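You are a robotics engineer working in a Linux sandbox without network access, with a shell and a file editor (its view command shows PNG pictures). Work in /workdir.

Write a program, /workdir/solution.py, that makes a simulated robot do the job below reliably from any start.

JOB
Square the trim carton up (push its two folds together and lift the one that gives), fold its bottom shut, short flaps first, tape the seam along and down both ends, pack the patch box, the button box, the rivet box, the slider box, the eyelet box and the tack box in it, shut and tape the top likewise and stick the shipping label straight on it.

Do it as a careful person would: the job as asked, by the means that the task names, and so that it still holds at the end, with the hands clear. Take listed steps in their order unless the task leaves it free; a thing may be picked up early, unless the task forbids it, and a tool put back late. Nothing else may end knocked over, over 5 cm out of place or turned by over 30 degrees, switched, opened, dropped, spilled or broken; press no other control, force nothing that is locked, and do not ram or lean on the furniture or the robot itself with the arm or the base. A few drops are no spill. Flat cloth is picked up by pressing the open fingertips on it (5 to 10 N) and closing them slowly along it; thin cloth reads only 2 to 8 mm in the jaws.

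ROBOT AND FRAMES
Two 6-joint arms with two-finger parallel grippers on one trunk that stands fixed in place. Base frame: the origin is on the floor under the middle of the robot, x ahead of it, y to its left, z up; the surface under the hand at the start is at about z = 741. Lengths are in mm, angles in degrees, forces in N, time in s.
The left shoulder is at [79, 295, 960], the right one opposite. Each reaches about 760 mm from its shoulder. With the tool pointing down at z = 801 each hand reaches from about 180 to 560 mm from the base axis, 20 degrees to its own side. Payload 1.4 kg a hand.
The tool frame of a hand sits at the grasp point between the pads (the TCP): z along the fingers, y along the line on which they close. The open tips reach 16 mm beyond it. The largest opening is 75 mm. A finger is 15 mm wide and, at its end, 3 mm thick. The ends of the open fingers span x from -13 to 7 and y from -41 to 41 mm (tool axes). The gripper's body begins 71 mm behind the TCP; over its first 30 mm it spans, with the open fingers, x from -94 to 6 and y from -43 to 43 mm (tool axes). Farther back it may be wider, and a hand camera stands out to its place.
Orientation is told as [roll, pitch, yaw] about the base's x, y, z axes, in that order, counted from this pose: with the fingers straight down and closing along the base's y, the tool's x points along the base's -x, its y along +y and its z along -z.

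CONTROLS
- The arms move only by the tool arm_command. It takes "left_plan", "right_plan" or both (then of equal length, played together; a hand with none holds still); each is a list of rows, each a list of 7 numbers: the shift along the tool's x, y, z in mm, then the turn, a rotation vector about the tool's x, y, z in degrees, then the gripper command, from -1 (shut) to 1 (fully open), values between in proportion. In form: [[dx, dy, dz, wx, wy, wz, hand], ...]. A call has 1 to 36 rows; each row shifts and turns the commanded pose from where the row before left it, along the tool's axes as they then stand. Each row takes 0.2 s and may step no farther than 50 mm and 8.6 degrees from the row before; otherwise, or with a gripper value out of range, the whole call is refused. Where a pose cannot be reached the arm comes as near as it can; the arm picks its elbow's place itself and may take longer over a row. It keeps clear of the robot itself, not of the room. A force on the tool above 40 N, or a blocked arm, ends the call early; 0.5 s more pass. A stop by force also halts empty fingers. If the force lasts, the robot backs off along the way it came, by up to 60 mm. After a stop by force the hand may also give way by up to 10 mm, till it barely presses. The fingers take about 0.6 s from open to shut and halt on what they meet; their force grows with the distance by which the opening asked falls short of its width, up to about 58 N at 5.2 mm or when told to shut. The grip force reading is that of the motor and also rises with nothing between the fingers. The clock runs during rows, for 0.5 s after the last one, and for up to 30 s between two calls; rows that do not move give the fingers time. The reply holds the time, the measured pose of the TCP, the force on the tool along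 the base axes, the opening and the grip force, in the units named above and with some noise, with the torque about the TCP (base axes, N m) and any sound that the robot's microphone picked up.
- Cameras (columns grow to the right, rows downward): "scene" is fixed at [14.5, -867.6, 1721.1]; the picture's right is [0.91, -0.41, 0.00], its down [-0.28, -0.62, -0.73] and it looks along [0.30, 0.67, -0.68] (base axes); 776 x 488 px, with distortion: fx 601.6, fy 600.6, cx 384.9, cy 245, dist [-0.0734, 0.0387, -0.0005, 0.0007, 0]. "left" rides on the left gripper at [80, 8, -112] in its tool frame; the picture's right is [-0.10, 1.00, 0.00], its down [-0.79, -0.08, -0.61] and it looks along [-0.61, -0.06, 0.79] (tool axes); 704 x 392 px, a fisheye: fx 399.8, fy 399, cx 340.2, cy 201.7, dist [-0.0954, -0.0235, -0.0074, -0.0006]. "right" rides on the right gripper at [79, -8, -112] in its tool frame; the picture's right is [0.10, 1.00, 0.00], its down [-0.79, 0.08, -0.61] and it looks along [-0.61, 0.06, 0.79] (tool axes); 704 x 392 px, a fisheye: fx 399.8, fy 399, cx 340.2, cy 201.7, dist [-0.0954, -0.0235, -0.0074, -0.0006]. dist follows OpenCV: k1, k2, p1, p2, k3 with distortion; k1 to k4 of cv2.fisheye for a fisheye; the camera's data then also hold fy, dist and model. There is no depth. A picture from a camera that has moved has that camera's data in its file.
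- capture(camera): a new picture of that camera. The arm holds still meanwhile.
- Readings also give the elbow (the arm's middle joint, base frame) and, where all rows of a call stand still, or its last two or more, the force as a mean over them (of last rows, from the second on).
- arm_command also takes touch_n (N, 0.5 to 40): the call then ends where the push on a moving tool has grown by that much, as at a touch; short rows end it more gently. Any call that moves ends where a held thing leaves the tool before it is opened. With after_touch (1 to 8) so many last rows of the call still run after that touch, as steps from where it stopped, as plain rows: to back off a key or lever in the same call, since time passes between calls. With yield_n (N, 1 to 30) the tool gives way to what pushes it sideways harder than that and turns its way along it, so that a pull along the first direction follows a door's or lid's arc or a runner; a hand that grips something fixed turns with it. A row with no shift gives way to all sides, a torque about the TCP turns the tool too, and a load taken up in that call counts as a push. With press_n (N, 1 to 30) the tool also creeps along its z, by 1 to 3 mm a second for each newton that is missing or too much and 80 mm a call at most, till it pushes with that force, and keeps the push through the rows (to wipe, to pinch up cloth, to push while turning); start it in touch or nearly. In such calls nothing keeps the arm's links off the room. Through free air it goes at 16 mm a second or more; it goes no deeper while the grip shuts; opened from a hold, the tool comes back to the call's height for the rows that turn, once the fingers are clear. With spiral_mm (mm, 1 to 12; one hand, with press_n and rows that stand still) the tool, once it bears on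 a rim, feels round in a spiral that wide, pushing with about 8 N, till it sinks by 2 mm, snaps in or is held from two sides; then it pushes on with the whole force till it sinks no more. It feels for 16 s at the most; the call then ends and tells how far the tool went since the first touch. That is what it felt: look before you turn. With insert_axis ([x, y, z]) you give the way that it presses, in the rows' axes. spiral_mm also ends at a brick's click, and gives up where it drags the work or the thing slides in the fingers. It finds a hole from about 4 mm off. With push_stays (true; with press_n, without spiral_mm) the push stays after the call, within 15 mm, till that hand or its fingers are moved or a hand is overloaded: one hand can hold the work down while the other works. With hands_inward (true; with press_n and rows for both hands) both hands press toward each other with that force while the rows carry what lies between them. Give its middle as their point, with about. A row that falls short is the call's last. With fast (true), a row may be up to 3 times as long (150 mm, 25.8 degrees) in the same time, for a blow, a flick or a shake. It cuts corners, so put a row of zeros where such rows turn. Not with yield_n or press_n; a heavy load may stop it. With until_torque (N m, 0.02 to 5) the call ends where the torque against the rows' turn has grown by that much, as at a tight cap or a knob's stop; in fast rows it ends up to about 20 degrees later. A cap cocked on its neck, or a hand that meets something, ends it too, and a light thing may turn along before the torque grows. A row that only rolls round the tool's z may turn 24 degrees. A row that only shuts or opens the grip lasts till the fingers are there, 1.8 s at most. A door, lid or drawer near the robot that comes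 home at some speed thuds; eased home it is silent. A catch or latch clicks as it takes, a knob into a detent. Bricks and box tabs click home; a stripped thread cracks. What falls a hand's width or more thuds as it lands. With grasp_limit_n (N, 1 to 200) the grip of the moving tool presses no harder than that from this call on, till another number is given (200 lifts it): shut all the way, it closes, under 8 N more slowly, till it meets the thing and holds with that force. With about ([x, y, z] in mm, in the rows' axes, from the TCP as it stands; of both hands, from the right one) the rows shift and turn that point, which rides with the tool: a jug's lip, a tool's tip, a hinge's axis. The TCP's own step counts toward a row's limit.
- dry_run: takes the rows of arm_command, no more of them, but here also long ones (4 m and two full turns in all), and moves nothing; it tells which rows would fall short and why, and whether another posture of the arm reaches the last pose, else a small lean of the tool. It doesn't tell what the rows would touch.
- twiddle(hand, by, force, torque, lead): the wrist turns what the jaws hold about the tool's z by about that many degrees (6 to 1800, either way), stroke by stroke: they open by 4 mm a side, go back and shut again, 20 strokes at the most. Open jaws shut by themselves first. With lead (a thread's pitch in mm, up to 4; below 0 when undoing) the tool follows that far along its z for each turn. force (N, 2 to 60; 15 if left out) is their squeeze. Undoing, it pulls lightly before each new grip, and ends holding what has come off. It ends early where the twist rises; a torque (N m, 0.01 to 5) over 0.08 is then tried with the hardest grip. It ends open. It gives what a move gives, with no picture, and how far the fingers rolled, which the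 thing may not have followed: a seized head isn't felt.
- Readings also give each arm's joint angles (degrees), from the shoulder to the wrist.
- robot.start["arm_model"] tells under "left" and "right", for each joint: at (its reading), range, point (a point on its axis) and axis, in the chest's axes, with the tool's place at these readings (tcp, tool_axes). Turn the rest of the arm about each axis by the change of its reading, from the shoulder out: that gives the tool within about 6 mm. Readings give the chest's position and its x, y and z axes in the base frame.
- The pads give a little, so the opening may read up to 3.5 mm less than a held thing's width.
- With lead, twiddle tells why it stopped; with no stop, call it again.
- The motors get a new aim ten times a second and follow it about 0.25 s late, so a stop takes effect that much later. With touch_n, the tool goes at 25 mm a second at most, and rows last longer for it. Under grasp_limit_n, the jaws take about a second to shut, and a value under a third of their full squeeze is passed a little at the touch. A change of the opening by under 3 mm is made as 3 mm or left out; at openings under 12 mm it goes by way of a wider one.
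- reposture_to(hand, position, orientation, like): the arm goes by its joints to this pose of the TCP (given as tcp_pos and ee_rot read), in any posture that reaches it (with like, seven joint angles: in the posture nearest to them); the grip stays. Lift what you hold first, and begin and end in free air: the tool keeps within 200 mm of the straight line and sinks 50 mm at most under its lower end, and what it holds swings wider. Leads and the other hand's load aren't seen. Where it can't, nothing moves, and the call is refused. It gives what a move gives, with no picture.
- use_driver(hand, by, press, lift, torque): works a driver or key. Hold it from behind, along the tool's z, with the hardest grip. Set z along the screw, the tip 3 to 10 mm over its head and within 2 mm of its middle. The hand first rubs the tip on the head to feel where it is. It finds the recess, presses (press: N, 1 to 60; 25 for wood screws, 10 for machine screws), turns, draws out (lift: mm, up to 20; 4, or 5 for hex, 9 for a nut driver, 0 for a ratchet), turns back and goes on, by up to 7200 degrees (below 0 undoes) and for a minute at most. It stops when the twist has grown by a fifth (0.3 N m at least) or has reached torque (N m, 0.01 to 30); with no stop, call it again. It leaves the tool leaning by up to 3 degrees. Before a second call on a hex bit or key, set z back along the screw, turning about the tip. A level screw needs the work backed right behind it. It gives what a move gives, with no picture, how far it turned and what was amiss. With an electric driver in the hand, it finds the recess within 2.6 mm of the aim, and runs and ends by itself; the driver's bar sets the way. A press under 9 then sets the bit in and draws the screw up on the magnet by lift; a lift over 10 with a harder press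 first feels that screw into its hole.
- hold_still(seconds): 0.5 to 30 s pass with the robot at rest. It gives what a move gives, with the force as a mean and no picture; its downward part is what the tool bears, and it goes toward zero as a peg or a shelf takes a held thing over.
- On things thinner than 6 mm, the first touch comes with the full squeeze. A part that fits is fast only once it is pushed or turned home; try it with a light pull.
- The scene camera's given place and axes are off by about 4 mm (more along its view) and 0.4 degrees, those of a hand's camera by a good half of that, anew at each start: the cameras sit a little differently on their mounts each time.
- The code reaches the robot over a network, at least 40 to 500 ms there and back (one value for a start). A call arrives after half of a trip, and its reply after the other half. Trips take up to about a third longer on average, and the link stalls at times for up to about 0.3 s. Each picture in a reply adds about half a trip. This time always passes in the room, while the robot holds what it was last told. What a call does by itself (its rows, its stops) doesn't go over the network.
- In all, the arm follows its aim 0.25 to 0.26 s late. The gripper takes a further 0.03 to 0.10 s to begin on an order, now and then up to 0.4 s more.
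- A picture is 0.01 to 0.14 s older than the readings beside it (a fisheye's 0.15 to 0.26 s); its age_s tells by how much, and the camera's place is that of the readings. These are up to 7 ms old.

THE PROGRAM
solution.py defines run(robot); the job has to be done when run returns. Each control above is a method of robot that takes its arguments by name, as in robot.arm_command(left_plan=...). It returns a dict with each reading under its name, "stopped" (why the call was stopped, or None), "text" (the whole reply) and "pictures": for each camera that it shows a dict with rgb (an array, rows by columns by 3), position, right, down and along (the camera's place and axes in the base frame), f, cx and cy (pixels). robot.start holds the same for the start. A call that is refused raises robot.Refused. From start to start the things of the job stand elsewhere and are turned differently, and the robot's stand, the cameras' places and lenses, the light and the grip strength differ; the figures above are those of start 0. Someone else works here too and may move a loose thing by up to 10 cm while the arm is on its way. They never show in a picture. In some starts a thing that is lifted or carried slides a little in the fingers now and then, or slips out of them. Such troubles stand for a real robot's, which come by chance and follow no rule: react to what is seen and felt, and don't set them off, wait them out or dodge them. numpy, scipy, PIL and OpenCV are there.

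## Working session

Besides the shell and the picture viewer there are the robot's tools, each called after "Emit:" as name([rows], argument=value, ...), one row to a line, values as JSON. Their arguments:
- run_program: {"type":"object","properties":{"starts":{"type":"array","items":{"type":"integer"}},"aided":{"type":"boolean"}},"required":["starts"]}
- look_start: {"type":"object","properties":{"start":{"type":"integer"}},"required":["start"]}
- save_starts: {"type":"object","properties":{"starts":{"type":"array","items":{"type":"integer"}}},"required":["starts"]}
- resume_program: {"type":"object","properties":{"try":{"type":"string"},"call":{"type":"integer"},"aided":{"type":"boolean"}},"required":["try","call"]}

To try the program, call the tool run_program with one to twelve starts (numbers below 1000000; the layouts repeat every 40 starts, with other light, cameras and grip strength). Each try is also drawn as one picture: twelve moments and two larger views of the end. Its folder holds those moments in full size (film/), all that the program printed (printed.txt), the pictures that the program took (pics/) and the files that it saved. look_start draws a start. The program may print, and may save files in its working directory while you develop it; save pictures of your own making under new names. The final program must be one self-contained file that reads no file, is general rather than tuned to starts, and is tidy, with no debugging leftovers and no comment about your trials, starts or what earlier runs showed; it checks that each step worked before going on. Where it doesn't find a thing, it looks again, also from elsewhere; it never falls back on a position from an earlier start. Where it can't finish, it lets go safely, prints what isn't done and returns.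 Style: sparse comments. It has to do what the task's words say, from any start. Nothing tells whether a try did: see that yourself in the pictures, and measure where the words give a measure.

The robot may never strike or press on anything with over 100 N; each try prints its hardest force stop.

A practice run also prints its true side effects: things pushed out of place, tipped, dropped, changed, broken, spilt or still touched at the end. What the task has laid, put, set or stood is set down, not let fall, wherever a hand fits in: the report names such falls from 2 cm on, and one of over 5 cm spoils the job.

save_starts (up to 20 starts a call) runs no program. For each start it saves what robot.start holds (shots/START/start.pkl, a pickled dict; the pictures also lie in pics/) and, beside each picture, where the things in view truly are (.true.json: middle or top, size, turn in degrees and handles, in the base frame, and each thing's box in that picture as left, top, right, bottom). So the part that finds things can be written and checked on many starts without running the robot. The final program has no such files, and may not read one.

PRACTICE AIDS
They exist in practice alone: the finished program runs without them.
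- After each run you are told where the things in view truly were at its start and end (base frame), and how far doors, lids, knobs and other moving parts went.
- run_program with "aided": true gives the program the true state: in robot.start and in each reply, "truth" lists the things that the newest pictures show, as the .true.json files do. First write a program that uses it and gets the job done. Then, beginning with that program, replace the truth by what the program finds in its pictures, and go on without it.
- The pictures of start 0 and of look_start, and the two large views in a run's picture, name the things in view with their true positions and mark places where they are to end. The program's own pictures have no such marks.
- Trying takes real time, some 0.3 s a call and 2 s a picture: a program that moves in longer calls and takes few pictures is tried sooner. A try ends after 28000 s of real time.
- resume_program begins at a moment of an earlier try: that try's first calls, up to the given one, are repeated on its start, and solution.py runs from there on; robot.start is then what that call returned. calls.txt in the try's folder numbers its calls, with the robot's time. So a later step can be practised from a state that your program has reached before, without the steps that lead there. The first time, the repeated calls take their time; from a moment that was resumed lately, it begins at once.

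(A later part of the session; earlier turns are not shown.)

```bash
cd /workdir && export OMP_NUM_THREADS=1; cat > tmp/r2.py <<'EOF'
from st import *
run='128_start230'
k,vs,a=load(glob.glob('/workdir/runs/%s/see_*survey.pkl'%run)[0])
pics=sorted(glob.glob('/workdir/runs/126_start230/pics/*.png'))[3:23]
old=sorted(glob.glob('/workdir/runs/128_start230/pics/*.png'))[3:23]
job=jobat(run,30); arms=job.arms
def motors(v,p):
    j=json.load(open(p[:-3]+'json')); j=j.get('camera',j); j['rgb']=v.rgb; c=Cam(j); R=c.R@v.mount[1].T; return arms.nominal[v.side].ik(c.p-R@v.mount[0],R,v.joints)[0]
for v,p,o in zip(vs,pics,old):
    v.rgb=cv2.imread(p)[...,::-1].copy(); v.joints=v.joints+motors(v,p)-motors(v,o)
e0=arms.error
arms.correct(fit_errors(arms.nominal, vs)); print({s:arms.error[s]-e0[s] for s in SIDES})
for view in vs: view.gain, (view.p, view.R) = arms.gain[view.side], camera_pose(arms.nominal[view.side], view, arms.error[view.side])
print(arms.room['leaflet'][0][0]); job.table=Table(vs); arms.room['leaflet']=[find_leaflet(vs)]; print(arms.room['leaflet'][0][0])
job.boxes={}; carton=job.carton; job.carton=None
for name in reversed(BOXES):
    job.look_for_box(name,vs); b=job.boxes[name]; print(name,I(b[0]),heading(b[1][:,0]),b[2])
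pickle.dump((job.boxes,arms.room['leaflet'],arms.error),open('r2.pkl','wb'))
EOF
cd tmp; time python3 r2.py
```

```text
{'left': array([ 0. ,  0. , -0.2,  0.1, -0. ,  0. , -0.3,  0.1, -0.5,  0. , -0.2,  0. , -0. , -0. ,  0. ]), 'right': array([ 0.1,  0. , -0.1,  0. ,  0. ,  0.1, -0.3, -0.4, -0.1, -0. ,  0.3, -0.4,  0.1,  0. , -0. ])}
[885.6 -30.8 831.6]
[885.6 -32.1 831.6]
tack box 565,175,755 163.43416178537777 [27.5 20.  14. ]
eyelet box 652,126,755 131.2152648100109 [27.5 20.  14. ]
slider box 370,307,756 113.37265065910674 [30. 21. 15.]
rivet box 478,294,756 166.60188073147367 [30. 21. 15.]
button box 390,143,758 89.78111039288741 [32.5 22.5 17. ]
patch box 796,-414,759 112.47474627689316 [34. 25. 18.]
real	0m17.526s
user	0m17.124s
sys	0m0.809s
```

```bash
cd /workdir && export OMP_NUM_THREADS=1; sed -n '/^def feeder_blocks/,/^def /p' src/*.py | head -12; sed -n '/^def hidden/,/^def faces/p' src/d_see.py; grep -n "^def distance" -A22 src/*.py | cut -d- -f3-; cat >> tmp/r2.py <<'EOF'
b=job.boxes['patch box']; room=arms.room; others=room["leaflet"] + room["feeder"]
print([(I(x[0]),I(x[2])) for x in room['feeder']], distance([b[0]],room['feeder']), [ (t['centre'],t['size']) for n,t in seen(vs).items() if 'feeder' in n])
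ims=[]
for v in showing(vs,b[0],others)[:6]:
    im=v.rgb.copy(); draw(v,im,sum([edges_of(f) for f in faces(b)],[])); draw(v,im,sum([edges_of(f) for f in faces(room['feeder'][0])],[]),(0,255,0))
    u,w=v.project(b[0][None])[0].astype(int); im=np.pad(im,((60,60),(80,80),(0,0)))[w:w+120,u:u+160]; ims.append(cv2.resize(im,None,fx=2.5,fy=2.5))
save('m.png',ims,3,0.7)
EOF
cd tmp; python3 r2.py | tail -1
```

```text
def feeder_blocks(label):
    """The feeder, and some room around the label; its R has the first column along its short side, pointing off the feeder."""
    centre, R = label
    return [block(V(*centre[:2], TABLE + 36) - R[:, 0] * 61, (55, 57, 37), R), block(V(*centre[:2], FEEDER_TOP - 4), (28, 44, 10), R)]


def footprint(blocks):
def hidden(eye, points, sheets):
    """Which points lie behind one of some flat rectangles."""
    centre, R, half = (np.array(a) for a in zip(*sheets))
    start, ends = np.einsum("bi,bij->bj", eye - centre, R)[:, None], (points - centre[:, None]) @ R
    share = start[..., 2:] / (start[..., 2:] - ends[..., 2:] + 1e-9)
    inside = (np.abs(start + (ends - start) * share)[..., :2] < half[:, None, :2] + 1).all(2)
    return (inside & (start[..., 2] * ends[..., 2] < 0) & (np.abs(ends[..., 2]) > 1)).any(0)


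def faces(box):
src/b_shapes.py:105:def distance(points, blocks):
    return min((np.linalg.norm(np.maximum(np.abs((np.asarray(points) - centre) @ R) - half, 0), axis=1).min(initial=999)
                for centre, R, half in blocks), default=999)


def apart(these, those):
    """The gap between two groups of level blocks."""
    return min(distance(footprint(these), those), distance(footprint(those), these))
[('740,-419,777', '55,57,37'), ('680,-406,811', '28,44,10')] 0.0 []
```

View /workdir/tmp/m.png

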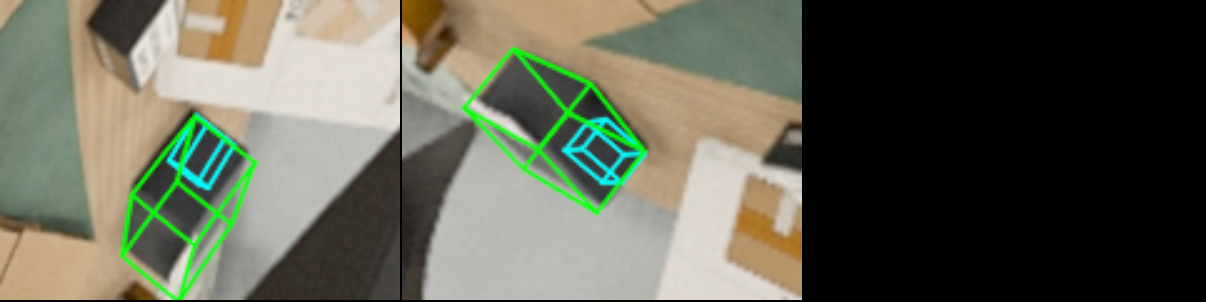

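```bash
cd /workdir && export OMP_NUM_THREADS=1; cat > tmp/e1.py <<'EOF'
import sys; sys.path.insert(0,'/workdir/tmp')
from ed import sub
sub('src/d_see.py','''        return table.holds(shape.centre) and all(norm((shape.centre - box[0])[:2]) > 20 for box in boxes)
''','''        return table.holds(shape.centre) and distance([shape.centre], others) > 8 and all(norm((shape.centre - box[0])[:2]) > 20 for box in boxes)
''')
sub('src/d_see.py','def fit_box(view, name, guess, share=0.25):','def fit_box(view, name, guess, share=0.17):')
sub('src/h_boxes.py','''        others = room["leaflet"] + room["feeder"] + [(centre''','''        others = room["leaflet"] + room["feeder"] + faces(room["feeder"][0]) + [(centre''')
sub('src/h_boxes.py','''    def clear_work_area(self, move, depth):
        for _ in range(14):
            names = sorted((name for name, box in self.boxes.items() if self.intrusion(box[0]) > depth), key=lambda name: self.boxes[name][0][0])
            if not names or not move(names):
''','''    def intruders(self, depth):
        return sorted((name for name, box in self.boxes.items() if self.intrusion(box[0]) > depth), key=lambda name: self.boxes[name][0][0])

    def clear_work_area(self, move, depth):
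        for _ in range(14):
            names = self.intruders(depth)
            if not names or not move(names):
''')
sub('src/h_boxes.py','''        self.clear_work_area(self.free, 45)
''','''        self.clear_work_area(self.free, 45)
        for name in self.intruders(45):
            self.look_for_box(name)
            self.clear_work_area(self.free, 45)
''')
EOF
python3 tmp/e1.py; cat > tmp/r3.py <<'EOF'
from st import *
for f in sorted(glob.glob('/workdir/runs/12[0-8]*/see_*survey.pkl')):
    run=f.split('/')[-2]; k,vs,a=load(f); n=[x['n'] for x in states(run).values() if x.get('step')==0]
    if not n: continue
    job=jobat(run,n[0]); old=dict(job.boxes); job.boxes={}; job.carton=None; T=seen(vs); out=run
    job.look_for=lambda name,find,first,views: find(views)
    for name in reversed(BOXES):
        job.look_for_box(name,vs); b=job.boxes.get(name)
        out+=' %s'%('NONE' if b is None else '%d/%d'%(norm((b[0]-old[name][0])[:2]),norm((b[0]-T[name]['centre'])[:2]) if name in T else -1))
    print(out,flush=True)
EOF
(cd tmp; python3 r3.py > r3.txt 2>&1 &) ; sed -n '/^def mkjob/,/^def inspect/p' devlib.py; sed -n '/^def true_carton/,/^LAYOUT/p' devlib.py; grep -n "^def gun_spheres" -A12 src/*.py | cut -d- -f3-; grep -n "^def gun_blocks" -A8 src/*.py | cut -d- -f3-; grep -n "^ROLLER\|GUN_HEIGHT.*=" src/*.py; sed -n '/^def gun_shape/,/^def label_shape/p' src/d_see.py
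```

```text
def mkjob(robot):
    r = Rec(robot); job = r.job = Job(r); a = job.arms
    if r.mock: robot.a, robot.rec = a, r
    if RESUME:
        a.sent = {s: (np.array(v[0]), np.array(v[1])) for s, v in RESUME["cmd"].items()}; a.grip = RESUME["grip"]
        thaw(job, RESUME["job"])
        a.correct(a.error)
    return job
def play(job, first, last=99):
    for k, (what, step) in enumerate(steps(job)):
        if first <= k <= last:
            t = _time.time()
            try: trouble = carry_out(job, step)
            except Exception as e:
                if REC.mock: raise
                print("CRASH #%d" % REC.n, repr(e), where(e)); return False
            if trouble:
                print("FAILED #%d %s: %s" % (REC.n, what, trouble)); return False
            REC.write(step=k)
            print("== %d %s: call %d, t=%.0f (real %.0f)" % (k, what, REC.n, job.arms.last["time_s"], _time.time() - t))
    return True
def where(e):
    return ">".join("%s:%d" % (f.name, f.lineno) for f in traceback.extract_tb(e.__traceback__)[1:])
_picture = Arms.picture
def picture(self, camera):
    cam = _picture(self, camera); cam.truth, cam.n = dict(REC.cur), REC.n; return cam
Arms.picture = picture
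def dump(kind, views, *args):
    if REC.mock: return
    vs = [{**vars(v), "rgb": cv2.imencode(".png", v.rgb)[1]} for v in views]
    args = [("Carton", vars(x)) if isinstance(x, Carton) else x for x in args]
    pickle.dump((kind, [{k: x for k, x in v.items() if k in ("rgb","p","R","f","c","k","fish","h","w","side","joints","mount","robot","truth","n","gain")} for v in vs], args), open("see_%03d_%s.pkl" % (REC.n, kind), "wb"))
def seen(views):
    return {n: t for v in views for n, t in v.truth.items()}
def against(text, found, T):
    if not found: return " NONE"
    if isinstance(found, (bool, np.bool_)): return " in the carton"
    if isinstance(found, Carton):
        K = true_carton(T, found) if T else None
        return " " + show(found) + (" e %s %.1f sh %.0f fl %s" % (I(found.centre - K.centre), found.yaw - K.yaw, found.shear - K.shear, I((found.flaps - K.flaps)[:4])) if K else "")
    out = " %s %.0f" % (I(found[0]), heading(found[1][:, 0])) + (" h%d" % (2 * found[2][2]) if len(found) > 2 else "")
    name = "red tape gun" if text.startswith("gun") else "shipping label" if text.startswith("label") else " ".join(text.split()[:2])
    t = T.get(name)
    if t:
        c = V(*t["handles"][0]) + rz(t["yaw"]) @ EX * 65 if "gun" in name else V(*t["centre"])
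        out += " e %s %.1f tilt %s" % (I((found[0] - c) @ found[1]), wrap(heading(found[1][:, 0]) - t["yaw"] - 90 * ("label" in name), 180), t.get("tilt"))
    return out
SUPPORT = []
def note(text, job=None, *frame, roller=None, cams=(), clamp=None, keep=None, found=0, check=None, error=None):
    if not text: return
    if text.startswith("   support"): SUPPORT.append(text.split()[-1]); return
    if error:
        if REC.mock: raise error
        text += " %s %s" % (error, where(error))
    if keep: dump(*keep)
    if not isinstance(found, int) or found is True: text += against(text, found, seen(keep[1]) if keep else REC.truth if "found" in text else REC.cur)
    if check:
        T = seen(check); text += " table %d %d %d" % (job.table.near, job.table.left, job.table.right)
        for n, f in [("carton", job.carton), ("gun", job.gun), ("label", job.label), *job.boxes.items()]: text += "\n     " + n + against(n, f, T)
    elif job and not REC.mock:
        a = job.arms; C = job.carton
        if frame:
            pivot, right = frame
            for s in SIDES: pt = TIP if s == "left" or a.grip[s] < 0 else Squaring.PUSHER; P = a.point(s, pt) - pivot; F = a.force(s, pt); text += " | %s u%d h%d F %d,%d" % (s[0], P @ right, P[2], F @ right, F[2])
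        if clamp:
            for s in SIDES: text += " | %s %s F %s" % (s[0], I(a.point(s, TIP)), I(a.force(s, TIP)))
        if roller is not None:
            text += " at %s F %s w %.1f" % (I((a.point("right", roller) - C.top()) @ C.R), I(a.force("right", roller) @ C.R), a.width("right")); G = a.pose("right")[1] @ job.gun_held[1]; text += " lean %.0f" % np.degrees(np.arctan2(-G[:, 0] @ C.seam, -G[2, 0]))
        if SPY:
            for c in cams: dump("note", [a.picture(c)], text, C, job.gun_held)
            a.picture("scene")
        K = (SPY or text == "packed") and REC.cur and true_carton(REC.cur, C)
        if K:
            text += "  >" + show(K)
            if text.startswith("packed"): text += "".join("\n     %s %s %s" % (n, I((V(*t["centre"]) - K.centre) @ K.R), t["tilt"]) for n, t in REC.cur.items() if n in BOXES and norm((V(*t["centre"]) - K.centre)[:2]) < 120)
    if SUPPORT: text += " sup " + " ".join(SUPPORT); SUPPORT.clear()
    print("#%d" % REC.n, text)
SPY = False
def true_carton(T, like):
    """The true carton, labelled as near as possible to the carton 'like'."""
    names = ("front", "left", "back", "right")
    g = [v["now"] if "back" not in k else 180 - v["now"] for k, v in T.items() if k.endswith("wall") and k.startswith("trim")]
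    g = g[0] if g else 90
    d = V(-cos(g), sin(g), 0) * 86.5
    L = {"front": -d, "back": d, "left": V(-121.5, 0, 0), "right": V(121.5, 0, 0)}
    d = V(cos(g), sin(g), 0) * 86.5; L["front"], L["back"] = -d, d
    A, B, W = [], [], []
    for n, t in T.items():
        k = n.split()
        if n == "trim carton": A.append(L["front"]); B.append(t["centre"])
        elif n.startswith("trim carton") and k[-1] == "wall": A.append(L[k[2]]); B.append(t["centre"])
        elif n.startswith("trim carton") and k[-1] == "flap":
            A.append(L[k[2]] + EZ * (50.5 if k[2] in ("front", "back") else 47) * (1 if k[3] == "top" else -1)); B.append(t["pivot"])
    if len(A) < 3: return None
    A, B = np.array(A, float), np.array(B, float)
    best = None
    for sx in (1, -1):
        A2 = A * V(sx, 1, 1)
        r, e = Rot.align_vectors(B - B.mean(0), A2 - A2.mean(0))
        if best is None or e < best[0] - 1 or (sx == HAND and e < best[0] + 1): best = (e, r.as_matrix(), A2, sx)
    e, R, A2, sx = best
    c = B.mean(0) - R @ A2.mean(0)
    S = max((np.diag(s) for s in ((1, 1, 1), (-1, -1, 1), (1, -1, -1), (-1, 1, -1))), key=lambda S: np.trace(like.R.T @ R @ S))
    g = g if sx == 1 else 180 - g
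    out = Carton(c, R @ S, g if S[2, 2] > 0 else 180 - g, like.flaps)
    for i, o in enumerate((-EY, EX, EY, -EX)):
        o = S @ o
        nm = "front" if o[1] < -.5 else "back" if o[1] > .5 else "right" if o[0] * sx > 0 else "left"
        for k, top in ((i, S[2, 2] > 0), (i + 4, S[2, 2] < 0)):
            t = T.get("trim carton %s %s flap" % (nm, "top" if top else "bottom"))
            if t: out.flaps[k] = t["now"]
    out.err = e
    return out
HAND = 1
def show(C):
    return "C %s yaw %.0f up %s sh %.0f fl %s|%s" % (I(C.centre), C.yaw, I(C.R[2] * 100), C.shear, I(C.flaps[:4]), I(C.flaps[4:]))

def level(C):
    up = np.argmax(np.abs(C.R[2])); axis = np.cross(C.R[:, up] * np.sign(C.R[2, up]), EZ)
    R = from_rotvec(np.degrees(axis)) @ C.R
    return Carton(C.centre, R, C.shear, C.flaps)
LAYOUT = dict(near=[223,178,273,268,223,328,223,223,178,198,223,178,223,268,178,220,220,220,173,220, 273,268,173,268,223,223,178,223,223,218], edge=[512,567,562,467,417,607,462,512,512,562,512,512,462,612,467,417,467,467,562,467, 612,517,612,512,462,612,512,467,512,417], foot=[685,660,730,680,660,770,690,690,630,640,700,585,675,745,615,665,640,680,655,655, 744,744,632,734,690,692,636,698,682,664], leaf={20:(49,-2),21:(76,-1),22:(20,10),23:(-56,-2),24:(-37,0),25:(146,2),26:(56,1),27:(-72,-6),28:(-27,-1),29:(-178,5)},
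  label=[(613,-339),(567,-272),(538,-352),(643,-463),(528,-514),(582,-309),(523,-462),(516,-414),(450,-415),(571,-299),(529,-416),(449,-405),(498,-456),(558,-303),(450,-465),(540,-513),(483,-465),(671,-459),(516,-362),(580,-399),(609,-307),(588,-416),(442,-306),(540,-406),(486,-451),(547,-315),(568,-332),(522,-450),(500,-415),(643,-555)])
MODEL = {'left': {'at': [14.68, 11.43, 0.0, 97.04, 71.39, 90.0, 14.83], 'range': [[-148.0, 173.0], [-88.0, 118.0], [0.0, 0.0], [2.0, 175.0], [-88.0, 88.0], [2.0, 178.0], [-118.0, 118.0]], 'point': [[60.0, 300.0, -40.9], [79.3, 294.9, 0.0], [79.3, 294.9, 0.0], [130.0, 281.6, 258.8], [373.1, 217.9, 238.0], [411.5, 207.9, 164.1], [373.4, 217.9, 128.7]], 'axis': [[0.0, 0.0, -1.0], [0.2535, 0.9673, 0.0], [0.0, 0.0, 0.0], [0.2535, 0.9673, 0.0], [0.2535, 0.9673, 0.0], [0.9673, -0.2535, 0.0024], [-0.0023, 0.0007, 1.0]], 'slides': [False, False, False, False, False, False, False], 'tcp': [329.7, 217.7, -2.4], 'tool_axes': [[-1.0, -0.0025, -0.0023], [-0.0025, 1.0, -0.0007], [0.0023, -0.0007, -1.0]]}, 'right': {'at': [44.82, 18.21, 0.0, 88.3, 73.09, 90.15, 44.75], 'range': [[-148.0, 173.0], [-88.0, 118.0], [0.0, 0.0], [2.0, 175.0], [-88.0, 88.0], [2.0, 178.0], [-118.0, 118.0]], 'point': [[60.0, -300.0, -40.9], [74.2, -285.9, 0.0], [74.2, -285.9, 0.0], [132.7, -227.7, 250.8], [311.4, -50.2, 238.7], [339.8, -22.0, 165.0], [312.0, -49.7, 129.4]], 'axis': [[0.0, 0.0, 1.0], [-0.7049, 0.7093, 0.0], [0.0, 0.0, 0.0], [-0.7049, 0.7093, 0.0], [-0.7049, 0.7093, 0.0], [-0.7093, -0.7049, -0.0071], [0.0069, 0.0031, -1.0]], 'slides': [False, False, False, False, False, False, False], 'tcp': [268.9, -49.3, -1.9], 'tool_axes': [[-1.0, -0.0012, -0.0069], [-0.0012, 1.0, 0.0031], [0.0069, 0.0031, -1.0]]}}
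def inspect(job, top=True):
def true_carton(T, like):
    """The true carton, labelled as near as possible to the carton 'like'."""
    names = ("front", "left", "back", "right")
    g = [v["now"] if "back" not in k else 180 - v["now"] for k, v in T.items() if k.endswith("wall") and k.startswith("trim")]
    g = g[0] if g else 90
    d = V(-cos(g), sin(g), 0) * 86.5
    L = {"front": -d, "back": d, "left": V(-121.5, 0, 0), "right": V(121.5, 0, 0)}
    d = V(cos(g), sin(g), 0) * 86.5; L["front"], L["back"] = -d, d
    A, B, W = [], [], []
    for n, t in T.items():
        k = n.split()
        if n == "trim carton": A.append(L["front"]); B.append(t["centre"])
        elif n.startswith("trim carton") and k[-1] == "wall": A.append(L[k[2]]); B.append(t["centre"])
        elif n.startswith("trim carton") and k[-1] == "flap":
            A.append(L[k[2]] + EZ * (50.5 if k[2] in ("front", "back") else 47) * (1 if k[3] == "top" else -1)); B.append(t["pivot"])
    if len(A) < 3: return None
    A, B = np.array(A, float), np.array(B, float)
    best = None
    for sx in (1, -1):
        A2 = A * V(sx, 1, 1)
        r, e = Rot.align_vectors(B - B.mean(0), A2 - A2.mean(0))
        if best is None or e < best[0] - 1 or (sx == HAND and e < best[0] + 1): best = (e, r.as_matrix(), A2, sx)
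    e, R, A2, sx = best
    c = B.mean(0) - R @ A2.mean(0)
    S = max((np.diag(s) for s in ((1, 1, 1), (-1, -1, 1), (1, -1, -1), (-1, 1, -1))), key=lambda S: np.trace(like.R.T @ R @ S))
    g = g if sx == 1 else 180 - g
    out = Carton(c, R @ S, g if S[2, 2] > 0 else 180 - g, like.flaps)
    for i, o in enumerate((-EY, EX, EY, -EX)):
        o = S @ o
        nm = "front" if o[1] < -.5 else "back" if o[1] > .5 else "right" if o[0] * sx > 0 else "left"
        for k, top in ((i, S[2, 2] > 0), (i + 4, S[2, 2] < 0)):
            t = T.get("trim carton %s %s flap" % (nm, "top" if top else "bottom"))
            if t: out.flaps[k] = t["now"]
    out.err = e
    return out
HAND = 1
def show(C):
    return "C %s yaw %.0f up %s sh %.0f fl %s|%s" % (I(C.centre), C.yaw, I(C.R[2] * 100), C.shear, I(C.flaps[:4]), I(C.flaps[4:]))

def level(C):
    up = np.argmax(np.abs(C.R[2])); axis = np.cross(C.R[:, up] * np.sign(C.R[2, up]), EZ)
    R = from_rotvec(np.degrees(axis)) @ C.R
    return Carton(C.centre, R, C.shear, C.flaps)
LAYOUT = dict(near=[223,178,273,268,223,328,223,223,178,198,223,178,223,268,178,220,220,220,173,220, 273,268,173,268,223,223,178,223,223,218], edge=[512,567,562,467,417,607,462,512,512,562,512,512,462,612,467,417,467,467,562,467, 612,517,612,512,462,612,512,467,512,417], foot=[685,660,730,680,660,770,690,690,630,640,700,585,675,745,615,665,640,680,655,655, 744,744,632,734,690,692,636,698,682,664], leaf={20:(49,-2),21:(76,-1),22:(20,10),23:(-56,-2),24:(-37,0),25:(146,2),26:(56,1),27:(-72,-6),28:(-27,-1),29:(-178,5)},
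src/e_grips.py:67:def gun_spheres(held):
    S = np.array([(x, 0, 0, 15) for x in range(-125, 0, 24)] + [(169, -24, z, 12) for z in (-17, 0, 17)]
                 + [(61 + 30 * cos(t), 32 + 30 * sin(t), z, 22) for t in range(0, 360, 60) for z in (-9, 9)]
                 + [(125, -10, z, 14) for z in (-16, 16)], float)
    return np.column_stack([S[:, :3] @ held[1].T + held[0], S[:, 3]])


def label_grip(label, side, pitch, off=0, up=0):
    """One finger over the label's free edge and one under it; its long side lies in the plane of the pads."""
    centre, R = label
    H = R @ turn(EY, -pitch) @ rz(side) @ axes(-EX, -EY)
    return centre + R @ V(9 + off, 0.3 * side, up) - H @ TIP, H

src/b_shapes.py:88:def gun_blocks(origin, R):
    """The gun's origin lies 65 mm ahead of the middle of its handle; R's columns run ahead, toward the roll and up."""
    return [block(origin + R @ V(*at), half, R) for at, half in
            (((-62, 0, 0), (63, 12, 16)), ((61, 28, 0), (56, 56, 29)), ((140, -15, 0), (43, 32, 29)))]


def feeder_blocks(label):
    """The feeder, and some room around the label; its R has the first column along its short side, pointing off the feeder."""
    centre, R = label
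src/b_shapes.py:10:GUN_HEIGHT, ROLLER, HUB = 769.0, V(173, -36, 0), V(61, 26.5, 26)
def gun_shape(origin, R, spacing=6):
    handle = block(origin + R @ V(-60, 0, 1), (65, 10.3, 12), R)
    shape = Shape(origin, R, spacing, faces(handle))
    for sheet in faces(handle):
        shape.fill(sheet, "red", 0.4)
        shape.outline(sheet, 0.7)
    hub = origin + R @ HUB
    spokes = np.array([R @ V(cos(a), sin(a), 0) for a in np.arange(0, 360, 1.3 * spacing)])
    for radius, paint, weight in ((18, "red", 0.2), (31, "red", 0.4), (35.5, None, 1), (46, "tape", 0.4), (52.5, None, 0.7)):
        shape.dots(hub + spokes * radius, paint, weight, np.cross(EZ, spokes))
    return shape


def fit_gun(view, guess):
    shape = locate([gun_shape(guess[0], rz(yaw) @ guess[1]) for yaw in (-12, 0, 12)], [view], square(27, 3), (-4, 0, 4), 6, (2.1, 1, 0.5))
    return (shape.centre, shape.R) if sure(shape, [view], 0.18, 0.12, 0.1) else None


def fit_roller(view, guess, across):
    """Where the middle of the hanging gun's roller is, by the tape that runs round it; or None."""
    aside, up = np.meshgrid(np.arange(-70, 71), np.arange(-42, 26))
    hue, rich, _ = hsv(view.sample(guess + across * aside[..., None] + EZ * up[..., None], blur(view.rgb, 0.7)) * view.gain)
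    tape = np.float32(np.clip((rich - 0.6) / 0.2, 0, 1) * (np.abs(hue - 34) < 9))
    without_glint = cv2.morphologyEx(tape, cv2.MORPH_CLOSE, np.ones((9, 1)))
    end = np.pad(np.ones((12, 49), np.float32), ((6, 0), (6, 6)))
    _, match, _, (i, j) = cv2.minMaxLoc(cv2.matchTemplate(without_glint, end / end.sum() - (1 - end) / (1 - end).sum(), cv2.TM_CCORR))
    note("   support %d" % (100 * match))
    return guess + across * (i - 40) + EZ * (j - 25) if match > 0.7 else None


def gun_about(views, spot):
    shapes = [gun_shape(V(*spot[:2], GUN_HEIGHT) - rz(yaw) @ HUB * V(1, 1, 0), rz(yaw), 12) for yaw in range(0, 360, 8)]
    shape = locate(shapes, views, square(45, 5), (0,), 6, (4, 2.5, 1.5))
    return gun_shape(shape.centre, shape.R)


def find_gun(views, table):
    shape = search(views, blobs(views, "tape", GUN_HEIGHT + 10, 130, table), gun_about)
    return shape and (shape.centre, shape.R)


def label_shape(centre, R, feeder, spacing=5):
```

```bash
cd /workdir && export OMP_NUM_THREADS=1; cat > t5.py <<'EOF'
def run(robot):
    job = mkjob(robot); a = job.arms
    a.sent = {s: a.reading(s) for s in SIDES}; a.grip = {"left": opening(48), "right": SHUT}; a.correct(a.error)
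    job.boxes = {}; job.mind_boxes()
    C = Carton(V(0, 0, 0), upright(52), 92, V(90, 95, 90, 95, 90, 95, 90, 95)).rested((422, -48), upright(52))
    job.expect(C)
    job.gun_home = job.gun; job.gun = job.regrip_spot(); pose = gun_grip(job.gun, -1); print("rest", I(job.gun[0]), heading(job.gun[1][:, 0]))
    job.gun_held, job.taken_at["right"] = in_hand(pose, *job.gun), pose
    a.holds["right"], a.load["right"] = a.width("right"), gun_spheres(job.gun_held)
    a.weight["right"] = 4.4, job.gun_held[0] + job.gun_held[1] @ V(45, 15, 0)
    job.handled, job.loose, job.strips, a.room["gun"] = GUN, (0, 2), 1, []
    plan = Taping(a, C, job.gun_held)
    q = a.solve("left", *plan.astride(50, 48, 0, 0, 17)[:2]); a.sent["left"] = a.nominal["left"].chain(q - a.error["left"][:6] - a.kin["left"].sag(q))[:2]
    a.correct(a.error); print("right off", I(a.cmd["right"][0] - plan.gun(-140, 35, -3)[0]))
    _play = a.play
    def play_(paths, **o):
        try: _play(paths, **o)
        finally: print("   #%d %s rows %d right q %s sent-read %s w %.1f by %s" % (REC.n, list(paths), max(map(len, paths.values())), I(a.last["right_joint angles"]), I(a.sent["right"][0] - a.reading("right")[0]), a.width("right"), ">".join(f.name for f in traceback.extract_stack()[-4:-1])))
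    a.play = play_
    first = [1]
    def step():
        if first:
            first.clear(); rest = job.gun; job.see_roller(plan); job.taped = job.run_tape(plan); job.put_gun(rest)
        a.play = _play
        job.tape()
    print(carry_out(job, step, 3))
EOF
NOMOCK=1 python3 mk.py t5.py 128_start231 s1
```

```text
resume 128_start231 103
```

Emit:
resume_program(try="126_start231", call=616, aided=true)

```text
start 231: the program ran to its end; ended at 1324 s after 62 calls; force stops 0; side effects: none; picture: runs/129_start231/film.png
truly, at the start (base frame, mm): trim carton middle [521.0, -119.0, 743.0], turned -94.0 degrees; patch box middle [496.0, 110.0, 758.0], turned 171.0 degrees; trim carton inside top [477.0, -116.0, 829.0], turned -94.0 degrees; button box middle [629.0, 94.0, 757.0], turned 53.0 degrees; rivet box middle [365.0, 122.0, 755.0], turned -84.0 degrees; slider box middle [581.0, 261.0, 755.0], turned -51.0 degrees; eyelet box middle [724.0, 194.0, 754.0], turned -103.0 degrees; tack box middle [465.0, 274.0, 754.0], turned -113.0 degrees; shipping label middle [550.0, -509.0, 815.0], turned -86.0 degrees; trim carton front bottom flap middle [427.0, -113.0, 743.0], turned to 0.0 degrees (shut 90.0, open 0.0); trim carton left bottom flap middle [434.0, -78.0, 750.0], turned to 0.0 degrees (shut 90.0, open 0.0); trim carton back bottom flap middle [416.0, -282.0, 753.0], turned to 0.0 degrees (shut 90.0, open 0.0); trim carton left wall middle [523.0, -84.0, 750.0], turned to 2.0 degrees (shut 90.0, open 0.0); trim carton right bottom flap middle [417.0, -318.0, 746.0], turned to -0.0 degrees (shut 90.0, open 0.0); trim carton back wall middle [509.0, -289.0, 753.0], turned to 178.0 degrees (shut 90.0, open 0.0); trim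 carton right wall middle [507.0, -324.0, 746.0], turned to 2.0 degrees (shut 90.0, open 0.0)
truly, at the end (base frame, mm): trim carton middle [466.0, -19.0, 793.0], turned -68.0 degrees; eyelet box middle [418.0, -40.0, 824.0], turned 112.0 degrees; tack box middle [363.0, -68.0, 822.0], turned 114.0 degrees; shipping label middle [550.0, -509.0, 815.0], turned -86.0 degrees; trim carton back top flap middle [340.0, -78.0, 870.0], turned to 53.4 degrees (shut 90.0, open 0.0); trim carton right top flap middle [415.0, -129.0, 836.0], turned to 96.0 degrees (shut 90.0, open 0.0); trim carton front top flap middle [434.0, -33.0, 870.0], turned to 53.5 degrees (shut 90.0, open 0.0)
truly, parts that move: trim carton front bottom flap turns from 90 (shut) to 0 (open) degrees: 0 at the start, 0 to 90 on the way, 90 at the end; trim carton left bottom flap turns from 90 (shut) to 0 (open) degrees: 0 at the start, 0 to 0 on the way, 0 at the end; trim carton back bottom flap turns from 90 (shut) to 0 (open) degrees: 0 at the start, 0 to 90 on the way, 90 at the end; trim carton left wall turns from 90 (shut) to 0 (open) degrees: 2 at the start, 2 to 87.7 on the way, 87.7 at the end; trim carton right bottom flap turns from 90 (shut) to 0 (open) degrees: -0 at the start, -0 to 93.6 on the way, 93.6 at the end; trim carton back wall turns from 90 (shut) to 0 (open) degrees: 178 at the start, 92.3 to 178 on the way, 92.3 at the end; trim carton right wall turns from 90 (shut) to 0 (open) degrees: 2 at the start, 2 to 87.7 on the way, 87.7 at the end; trim carton left top flap turns from 90 (shut) to 0 (open) degrees: 95.9 at the start, 95.8 to 95.9 on the way, 95.8 at the end
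```

```bash
cd /workdir; cut -c1-230 runs/129_start231/log.txt | head -90; cat tmp/r3.txt | awk '{for(i=2;i<=7;i++){split($i,a,"/"); if($i=="NONE"||a[1]>3||a[2]>14){print; break}}}'; wc -l tmp/r3.txt
```

```text
rest 355,-495,769 45.00000000000001
right off -9,-6,-50
   #104 ['right'] rows 10 right q 4,15,0,81,12,42,-20 sent-read 9,-3,-12 w 21.8 by step>see_roller>travel
#105 roller False sup 1
#105 over the seam at -151,-23,80 F 0,-1,-7 w 21.8 lean 2
   #106 ['right'] rows 7 right q 2,24,0,84,1,41,-21 sent-read -2,-7,-23 w 21.8 by step>run_tape>go
   #107 ['right'] rows 3 right q 3,23,0,90,-2,41,-21 sent-read -5,-4,-6 w 21.8 by run_tape>roll>go
#107 roll (-155, -49, -3) at -175,-32,-11 F 0,1,-4 w 21.8 lean 1
   #108 ['right'] rows 7 right q 3,20,0,101,-7,39,-19 sent-read -12,-1,-7 w 21.8 by run_tape>roll>go
#108 roll (-138, -49, -3, 2) at -126,-6,-44 F 1,1,-4 w 21.8 lean -5
   #109 ['right'] rows 5 right q 4,20,0,102,-5,35,-16 sent-read -24,-2,-21 w 21.8 by run_tape>roll>go
#109 roll (-136, -49, -3, 5) at -80,0,-43 F 1,4,-4 w 21.8 lean -11
   #110 ['right'] rows 2 right q 4,20,0,102,-5,35,-15 sent-read -20,-1,-11 w 21.8 by run_tape>roll>go
#110 roll (-136, -39, -3, 5, 1) at -77,2,-39 F 1,4,-3 w 21.8 lean -11
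   #111 ['right'] rows 2 right q 4,19,0,101,-2,35,-15 sent-read -16,-1,-7 w 21.8 by run_tape>roll>go
#111 roll (-136, -28, -3, 5, 1) at -72,6,-30 F 1,3,-3 w 21.8 lean -12
   #112 ['right'] rows 3 right q 4,16,0,101,1,36,-15 sent-read -9,-1,-4 w 21.8 by run_tape>roll>go
#112 roll (-136, -14, -2, 5, 1) at -63,9,-16 F 1,3,-3 w 21.8 lean -12
   #113 ['right'] rows 5 right q 4,15,0,99,-2,41,-20 sent-read 0,-2,1 w 21.8 by run_tape>roll>go
#113 roll (-136, -6, -1, 1.5, 1) at -125,-11,-3 F 0,1,-4 w 21.8 lean -1
   #114 ['right'] rows 2 right q 4,11,0,100,-2,43,-22 sent-read -3,-2,-10 w 21.8 by run_tape>roll>go
#114 roll (-135, 10, 1, 1, 0) at -142,-11,20 F 0,1,-5 w 21.8 lean 4
   #115 ['right'] rows 4 right q 6,7,0,106,-1,46,-23 sent-read -2,-1,-2 w 21.8 by run_tape>roll>go
#115 roll (-122, np.float64(13.0), 3, 1, -2) at -119,11,0 F 0,1,-4 w 21.8 lean 3
   #116 ['right'] rows 2 right q 8,7,0,106,-1,47,-23 sent-read -1,0,1 w 21.8 by run_tape>roll>go
#116 roll (-115, np.float64(17.0), 3, 1, -2) at -114,7,2 F 1,1,-4 w 21.8 lean 4
   #117 ['right'] rows 2 right q 9,6,0,106,0,48,-23 sent-read 0,0,4 w 21.8 by run_tape>roll>go
#117 roll (-108, np.float64(21.0), 3, 1, -2) at -107,5,3 F 1,1,-3 w 21.8 lean 4
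   #118 ['right'] rows 7 right q 11,6,0,110,-2,51,-23 sent-read -12,-4,-22 w 21.8 by run_tape>roll>go
#118 roll (-96, 12, 4, 1, -7) at -91,9,-19 F 1,3,-5 w 21.8 lean 4
   #119 ['right'] rows 4 right q 15,4,0,114,-3,56,-23 sent-read -14,-5,-23 w 21.8 by run_tape>roll>go
#119 roll (-80, 12, 6, 1, -8) at -73,11,-29 F 1,3,-4 w 21.8 lean 6
   #120 ['right'] rows 6 right q 21,0,0,118,-4,62,-23 sent-read -21,-5,-38 w 21.8 by run_tape>roll>go
#120 roll (-48, 12, 7, 1, -10) at -49,13,-32 F 2,3,-6 w 21.8 lean 8
   #121 ['left'] rows 29 right q 21,0,0,119,-1,63,-23 sent-read -14,0,-19 w 21.7 by step>run_tape>go
   #122 ['right'] rows 6 right q 28,-2,0,123,-5,75,-23 sent-read -25,22,2 w 21.7 by run_tape>roll>go
#122 roll (-10, 12, 9, 1, -8) at -48,39,-56 F 5,3,2 w 21.7 lean 12
   #123 ['right'] rows 8 right q 40,-3,0,126,-9,96,-26 sent-read -36,55,9 w 21.7 by run_tape>roll>go
#123 roll (30, 12, 15, 1, -7) at -67,44,-47 F 10,2,3 w 21.7 lean 24
   #124 ['right'] rows 9 right q 53,2,0,125,-14,118,-32 sent-read -49,86,12 w 21.7 by run_tape>roll>go
#124 roll (65, 12, 24, 1, -7) at -78,50,-31 F 16,2,3 w 21.7 lean 37
  SHORT #125 right row 5 (row 5: the arm would meet the other arm; short by 6.0 mm and 1.0 degrees)
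   #125 ['right'] rows 9 right q 58,6,0,123,-17,126,-35 sent-read -63,120,16 w 21.8 by run_tape>roll>go
#125 roll (92, 12, 33, 1, -6) at -88,43,-19 F 28,8,15 w 21.8 lean 43
  SHORT #126 right row 1 (row 1: the arm would meet the other arm; short by 5.0 mm and 1.0 degrees)
   #126 ['right'] rows 7 right q 58,6,0,123,-17,126,-35 sent-read -72,162,14 w 21.8 by run_tape>roll>go
#126 roll (108, 12, 40, 0, -5) at -99,51,-20 F 38,13,31 w 21.8 lean 41
  SHORT #127 right row 1 (row 1: the arm would meet the other arm; short by 5.0 mm and 1.0 degrees)
   #127 ['right'] rows 8 right q 58,6,0,123,-17,126,-35 sent-read -80,210,24 w 21.8 by run_tape>roll>go
#127 roll (124, 10, 47, 0, -2) at -106,58,-22 F 43,16,45 w 21.8 lean 40
  SHORT #128 right row 1 (row 1: the arm would meet the other arm; short by 6.0 mm and 1.0 degrees)
   #128 ['left', 'right'] rows 7 right q 58,6,0,123,-17,126,-35 sent-read -75,250,19 w 21.8 by run_tape>roll>go
#128 roll (136, -4, 51) at -107,60,-24 F 41,13,48 w 21.8 lean 39
  SHORT #129 right row 1 (row 1: the arm would meet the other arm; short by 6.0 mm and 1.0 degrees)
   #129 ['left', 'right'] rows 6 right q 58,6,0,123,-17,126,-35 sent-read -56,279,14 w 21.8 by run_tape>roll>go
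#129 roll (136, -22, 52) at -102,58,-23 F 35,9,44 w 21.8 lean 39
  STOP #130 stopped in row 2 (left hand): the arm was blocked (arm near the other arm); the commanded pose is now the measured one
   #130 ['left', 'right'] rows 6 right q 58,7,0,123,-14,127,-35 sent-read 0,0,0 w 21.8 by run_tape>roll>go
#130 TROUBLE an arm was stopped step:2669>run_tape:1974>roll:1421>go:432>play_:2663>play:401
   #131 ['left'] rows 3 right q 58,7,0,123,-14,128,-35 sent-read -2,3,-1 w 21.7 by recover>let_go>go
   #132 ['left'] rows 4 right q 58,7,0,123,-14,124,-34 sent-read 2,-7,4 w 21.7 by recover>let_go>go
   #133 ['right'] rows 7 right q 56,4,0,111,0,121,-35 sent-read 8,-8,33 w 21.7 by let_go>put_back>go
   #135 ['right'] rows 52 right q -52,34,0,110,35,61,78 sent-read -35,-13,6 w 21.8 by let_go>put_back>travel
   #136 ['right'] rows 4 right q -53,38,0,111,32,60,79 sent-read -41,-18,-26 w 21.7 by let_go>put_back>go
   #137 ['right'] rows 3 right q -48,42,0,110,29,58,82 sent-read -19,-17,14 w 36.7 by recover>let_go>go
   #138 ['right'] rows 3 right q -48,41,0,106,38,55,79 sent-read -19,-21,20 w 36.7 by recover>let_go>go
   #139 ['left', 'right'] rows 28 right q 33,-12,0,97,67,80,-20 sent-read -3,-5,1 w 74.8 by recover>watch>travel
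#139 WARN drift left [ 4.9  0.8  0.2 -0.6  5.5  3.2]
#139 WARN drift right [-0.7 -1.7  1.7 -2.9 -2.5 -1.5]
   #142 ['left', 'right'] rows 9 right q 15,-25,0,81,76,95,-52 sent-read -3,-2,5 w 74.8 by recover>watch>travel
#144 watch C 387,-54,794 yaw 22 up 0,0,100 sh 93 fl 54,95,55,95|90,95,90,95 e 0,1,1 -0.4 sh 0 fl 0,-1,2,-1 sup -1,-7,144 32,-2,152
   #145 ['left'] rows 17 right q 15,-25,0,81,76,95,-52 sent-read -3,-2,5 w 74.8 by look_for>park>travel
   #146 ['right'] rows 17 right q -12,-12,0,107,73,102,24 sent-read -2,-1,-2 w 74.8 by look_for_gun>look_for>travel
   #148 ['right'] rows 14 right q -19,28,0,69,79,92,92 sent-read 0,-1,-2 w 74.8 by look_for_gun>look_for>travel
   #150 ['right'] rows 19 right q 5,-3,0,94,77,90,-2 sent-read -2,0,2 w 74.8 by look_for_gun>look_for>travel
   #152 ['right'] rows 10 right q -17,12,0,75,74,82,-73 sent-read 2,0,0 w 74.8 by look_for_gun>look_for>travel
   #154 ['right'] rows 9 right q -17,5,0,81,66,115,-102 sent-read -3,-2,5 w 74.8 by look_for_gun>look_for>travel
   #156 ['right'] rows 9 right q 20,12,0,84,72,113,-64 sent-read -2,1,-4 w 74.8 by look_for_gun>look_for>travel
   #158 ['right'] rows 10 right q 34,-10,0,95,70,84,-18 sent-read -2,-1,1 w 74.8 by look_for_gun>look_for>travel
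#159 search tape gun
#159 clamp [ 19. -30.] ((-1, -5), (1, 40)) sup 49,79,211
#159 TROUBLE the hands cannot carry the carton from where it is step:2671>tape:2011>settle:1780>bring:1739
#165 watch C 386,-55,794 yaw 22 up 0,0,100 sh 93 fl 54,95,54,95|90,95,90,95 e -1,0,1 -0.3 sh 1 fl 0,-1,1,-1 sup 34,-1,155
#165 clamp [ 19. -30.] ((-1, -5), (1, 40))
#165 TROUBLE the hands cannot carry the carton from where it is step:2671>tape:2011>settle:1780>bring:1739
the hands cannot carry the carton from where it is
121_start205 0/6 0/4 0/2 0/0 0/6 0/15
24 tmp/r3.txt
```

```bash
cd /workdir && grep -n "SHORT #" -B3 -A2 devlib.py | cut -c1-260; python3 - <<'EOF'
import json,re,glob
S={x['n']:x for x in map(json.loads,open('/workdir/runs/129_start231/state.txt'))}
print(S[125]['last'].keys()); print([ (n,S[n]['last']['time_s']) for n in range(123,131)])
EOF
grep -h "SHORT" runs/1[0-2]*/log.txt | sed -E 's/#[0-9]+//; s/[0-9.]+/N/g' | sort | uniq -c | sort -rn | head; grep -h "SHORT" runs/0[0-9]*/log.txt | sed -E 's/#[0-9]+//; s/[0-9.]+/N/g' | sort | uniq -c | sort -rn | head -12
```

```text
44-            if name == "capture": self.cur = {t["name"]: t for t in out.get("truth", [])}; self.truth.update(self.cur)
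45-            if out.get("stopped"): print("  STOP #%d" % self.n, out["stopped"][:150])
46-            for k in out:
47:                if "out of reach" in k: print("  SHORT #%d" % self.n, k[:5], str(out[k])[:200])
48-                if k not in KNOWN and not k.startswith("stop") and not k.startswith(SIDES) and not str(out[k]).replace("rip", "").strip(", ") == "": print("  KEY #%d" % self.n, k, str(out[k])[:200])
49-            self.write(out, [s for s in SIDES if out.get("stopped") and s + "_plan" in kw])
dict_keys(['time_s', 'left_tcp_pos', 'left_ee_rot', 'left_force', 'left_torque', 'left_grip_width', 'left_finger_force', 'left_joint angles', 'left_elbow', 'right_tcp_pos', 'right_ee_rot', 'right_force', 'right_torque', 'right_grip_width', 'right_finger_force', 'right_joint angles', 'right_elbow', "right joints allow a turn about the tool's z of", 'right hand out of reach, approached as far as the arm can'])
[(123, 1227.7), (124, 1230.2), (125, 1231.9), (126, 1232.8), (127, 1233.7), (128, 1234.6), (129, 1235.5), (130, 1236.5)]
     14   SHORT  right row N (row N: the arm would meet the other arm; short by N mm and N degrees)
      8   SHORT  right row N (row N: the arm would meet the robot's body; short by N mm and N degrees)
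      4   SHORT  left  row N (row N: the arm would meet the robot's body; short by N mm and N degrees)
      3   SHORT  left  row N (row N: the arm can't take that pose from this posture; short by N mm and N degrees)
      2   SHORT  left  row N (row N: joint N at its end (N is at the shoulder); short by N mm and N degrees)
     23   SHORT  right row N (row N: the arm would meet the robot's body; short by N mm and N degrees)
     13   SHORT  right row N (row N: the arm would meet the other arm; short by N mm and N degrees)
      3   SHORT  left  row N (row N: the arm can't take that pose from this posture; short by N mm and N degrees)
      2   SHORT  right row N (row N: the arm can't take that pose from this posture; short by N mm and N degrees)
      1   SHORT  left  row N (row N: joint N at its end (N is at the shoulder); short by N mm and N degrees)
```

```bash
cd /workdir && export OMP_NUM_THREADS=1; cat > tmp/e1.py <<'EOF'
import sys; sys.path.insert(0,'/workdir/tmp')
from ed import sub,between
sub('src/b_arms.py','''            plans = {s + "_plan": [] for s in paths}
''','''            plans, aims = {s + "_plan": [] for s in paths}, {s: [] for s in paths}
''')
sub('src/b_arms.py','''                    self.cmd[s], self.grip[s] = tuple(pose), grip
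''','''                    self.cmd[s], self.grip[s] = tuple(pose), grip
                    aims[s].append(self.sent[s])
''')
sub('src/b_arms.py','self.mind_shortfall()','self.mind_shortfall(aims)')
between('src/b_arms.py','    def mind_shortfall(self):','        found = re.findall','''    def mind_shortfall(self, aims):
        """After a row that fell short, the robot's aim lies nearer to the hand; tells whether the call ended to keep an arm off the robot."""
        held_back = re.search(r"row (\\d+): the arm would meet", self.last["text"])
        if held_back:
            self.sent.update({s: rows[:int(held_back[1])][-1] for s, rows in aims.items()})
''')
sub('src/b_arms.py','''        return "would meet" in self.last["text"]
''','''        return bool(held_back)
''')
between('src/g_tape.py','        if seen is not None:','    def run_tape','''        if seen is not None:
            roller = (seen - p) @ R
            G = turn(EY, np.clip(math.degrees(np.cross(unit(plan.roller), unit(roller))[1]), -4, 4)) @ plan.held[1]
            self.gun_held = plan.held = roller - G @ ROLLER, G
            plan.roller = roller
        elif self.strips < 3:
            tilts = (turn(plan.held[1][:, 1], angle) for angle in (0, 22, 45))
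            arms.load["right"] = np.vstack([gun_spheres((T @ plan.held[0], T @ plan.held[1])) for T in tilts])
            raise Failed("the tape gun has turned in the fingers")

''')
sub('src/g_tape.py','''    def regrip_spot(self):''','''    def gun_landing(self):
        """The way back down to where the gun was taken: an arc about its head, which may hang low and touch the table first."""
        arc = (shifted(self.taken_at["right"], 210 * (EZ * sin(angle) + self.gun[1][:, 0] * (1 - cos(angle)))) for angle in range(60, 0, -12))
        return [pose for pose in arc if self.arms.solve("right", *pose) is not None]

    def regrip_spot(self):''')
between('src/f_job.py','''        arms = self.arms
        for away in''','''            if arms.holds[s] is None:
                return''','''        arms, pose = self.arms, self.taken_at[s]
        way = self.handled == GUN and self.gun_landing() or [raised(pose, 45)]
        for away in (V(15, 0, 70), V(45, 0, 30), V(-30, 0, 40)):
            with suppress(Failed):
                arms.go(step=15, **{s: shifted(arms.pose(s), away)})
            with suppress(Failed):
                arms.travel(speed=0.7, **{s: way[0]})
                arms.go(step=15, **{s: way})
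                arms.release(s)
                arms.go(step=12, **{s: raised(pose, 2)})
''')
EOF
python3 tmp/e1.py; cat > tmp/r4.py <<'EOF'
from st import *
job=jobat('129_start231',165); a=job.arms; job.carton.flaps[[0,2]]=54
place,yaw=job.taping_place(); C=job.carton
for at,y in (((387,-54),22),((420,-25),37),((420,-25),30),((400,-40),35),((400,0),0),((440,-80),40),((400,-60),70),((380,-20),10)):
    job.expect(C.rested(at,upright(y)))
    print(at,y,[(ax,g[1],int(job.clamp(ax,g[0],upright(g[1]))[0])) for ax in (0,1) for g in ((place,yaw),((420,-25),45),((420,-25),37),((420,-25),20))])
EOF
cd tmp; time python3 r4.py; awk '{for(i=2;i<=7;i++){split($i,a,"/"); if($i=="NONE"||a[1]>3||a[2]>14){print; break}}}' r3.txt; wc -l r3.txt
```

```text
(387, -54) 22 [(0, 52, -30), (0, 45, 23), (0, 37, 33), (0, 20, 42), (1, 52, -41), (1, 45, -25), (1, 37, -9), (1, 20, -99)]
(420, -25) 37 [(0, 52, -14), (0, 45, 23), (0, 37, 33), (0, 20, 34), (1, 52, 22), (1, 45, 22), (1, 37, 22), (1, 20, -99)]
(420, -25) 30 [(0, 52, -25), (0, 45, 15), (0, 37, 32), (0, 20, 39), (1, 52, 5), (1, 45, 5), (1, 37, 5), (1, 20, -99)]
(400, -40) 35 [(0, 52, -14), (0, 45, 15), (0, 37, 28), (0, 20, 33), (1, 52, 17), (1, 45, 17), (1, 37, 17), (1, 20, -99)]
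(400, 0) 0 [(0, 52, -43), (0, 45, 21), (0, 37, 27), (0, 20, 43), (1, 52, -99), (1, 45, -99), (1, 37, -99), (1, 20, -99)]
(440, -80) 40 [(0, 52, 0), (0, 45, 10), (0, 37, 10), (0, 20, 10), (1, 52, 24), (1, 45, 24), (1, 37, 23), (1, 20, -99)]
(400, -60) 70 [(0, 52, -99), (0, 45, -99), (0, 37, -99), (0, 20, -99), (1, 52, 37), (1, 45, 31), (1, 37, 21), (1, 20, -99)]
(380, -20) 10 [(0, 52, -43), (0, 45, 23), (0, 37, 33), (0, 20, 44), (1, 52, -99), (1, 45, -99), (1, 37, -99), (1, 20, -99)]
121_start205 0/6 0/4 0/2 0/0 0/6 0/15
30 r3.txt<string>:48: RuntimeWarning: invalid value encountered in divide

real	0m15.408s
user	0m15.052s
sys	0m0.099s
```

```bash
cd /workdir && export OMP_NUM_THREADS=1; pkill -f r3.py; cat > tmp/e1.py <<'EOF'
import sys; sys.path.insert(0,'/workdir/tmp')
from ed import sub,between
between('src/f_job.py','''            if self.carton.yaw < 44:''','''            if room < -4:''','''            steep = R[1, 0] < cos(30)
            axis = int(self.carton.yaw > (32 if steep else 44))
            room, clamp = self.clamp(axis, place, R) if axis == steep else self.clamp(axis, (420, -25), upright(37))
''')
sub('t5.py','''    a.correct(a.error); print("right off"''','''    q = a.solve("right", *plan.gun(-140, 35, -3)[:2]); a.sent["right"] = a.nominal["right"].chain(q - a.error["right"][:6] - a.kin["right"].sag(q) - a.droop("right", q))[:2]
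    a.correct(a.error); print(I(a.sent["right"][0] - a.reading("right")[0]), I(plan.place()), "right off"''')
EOF
python3 tmp/e1.py; NOMOCK=1 python3 mk.py t5.py 128_start231 s1
```

```text
resume 128_start231 103
```

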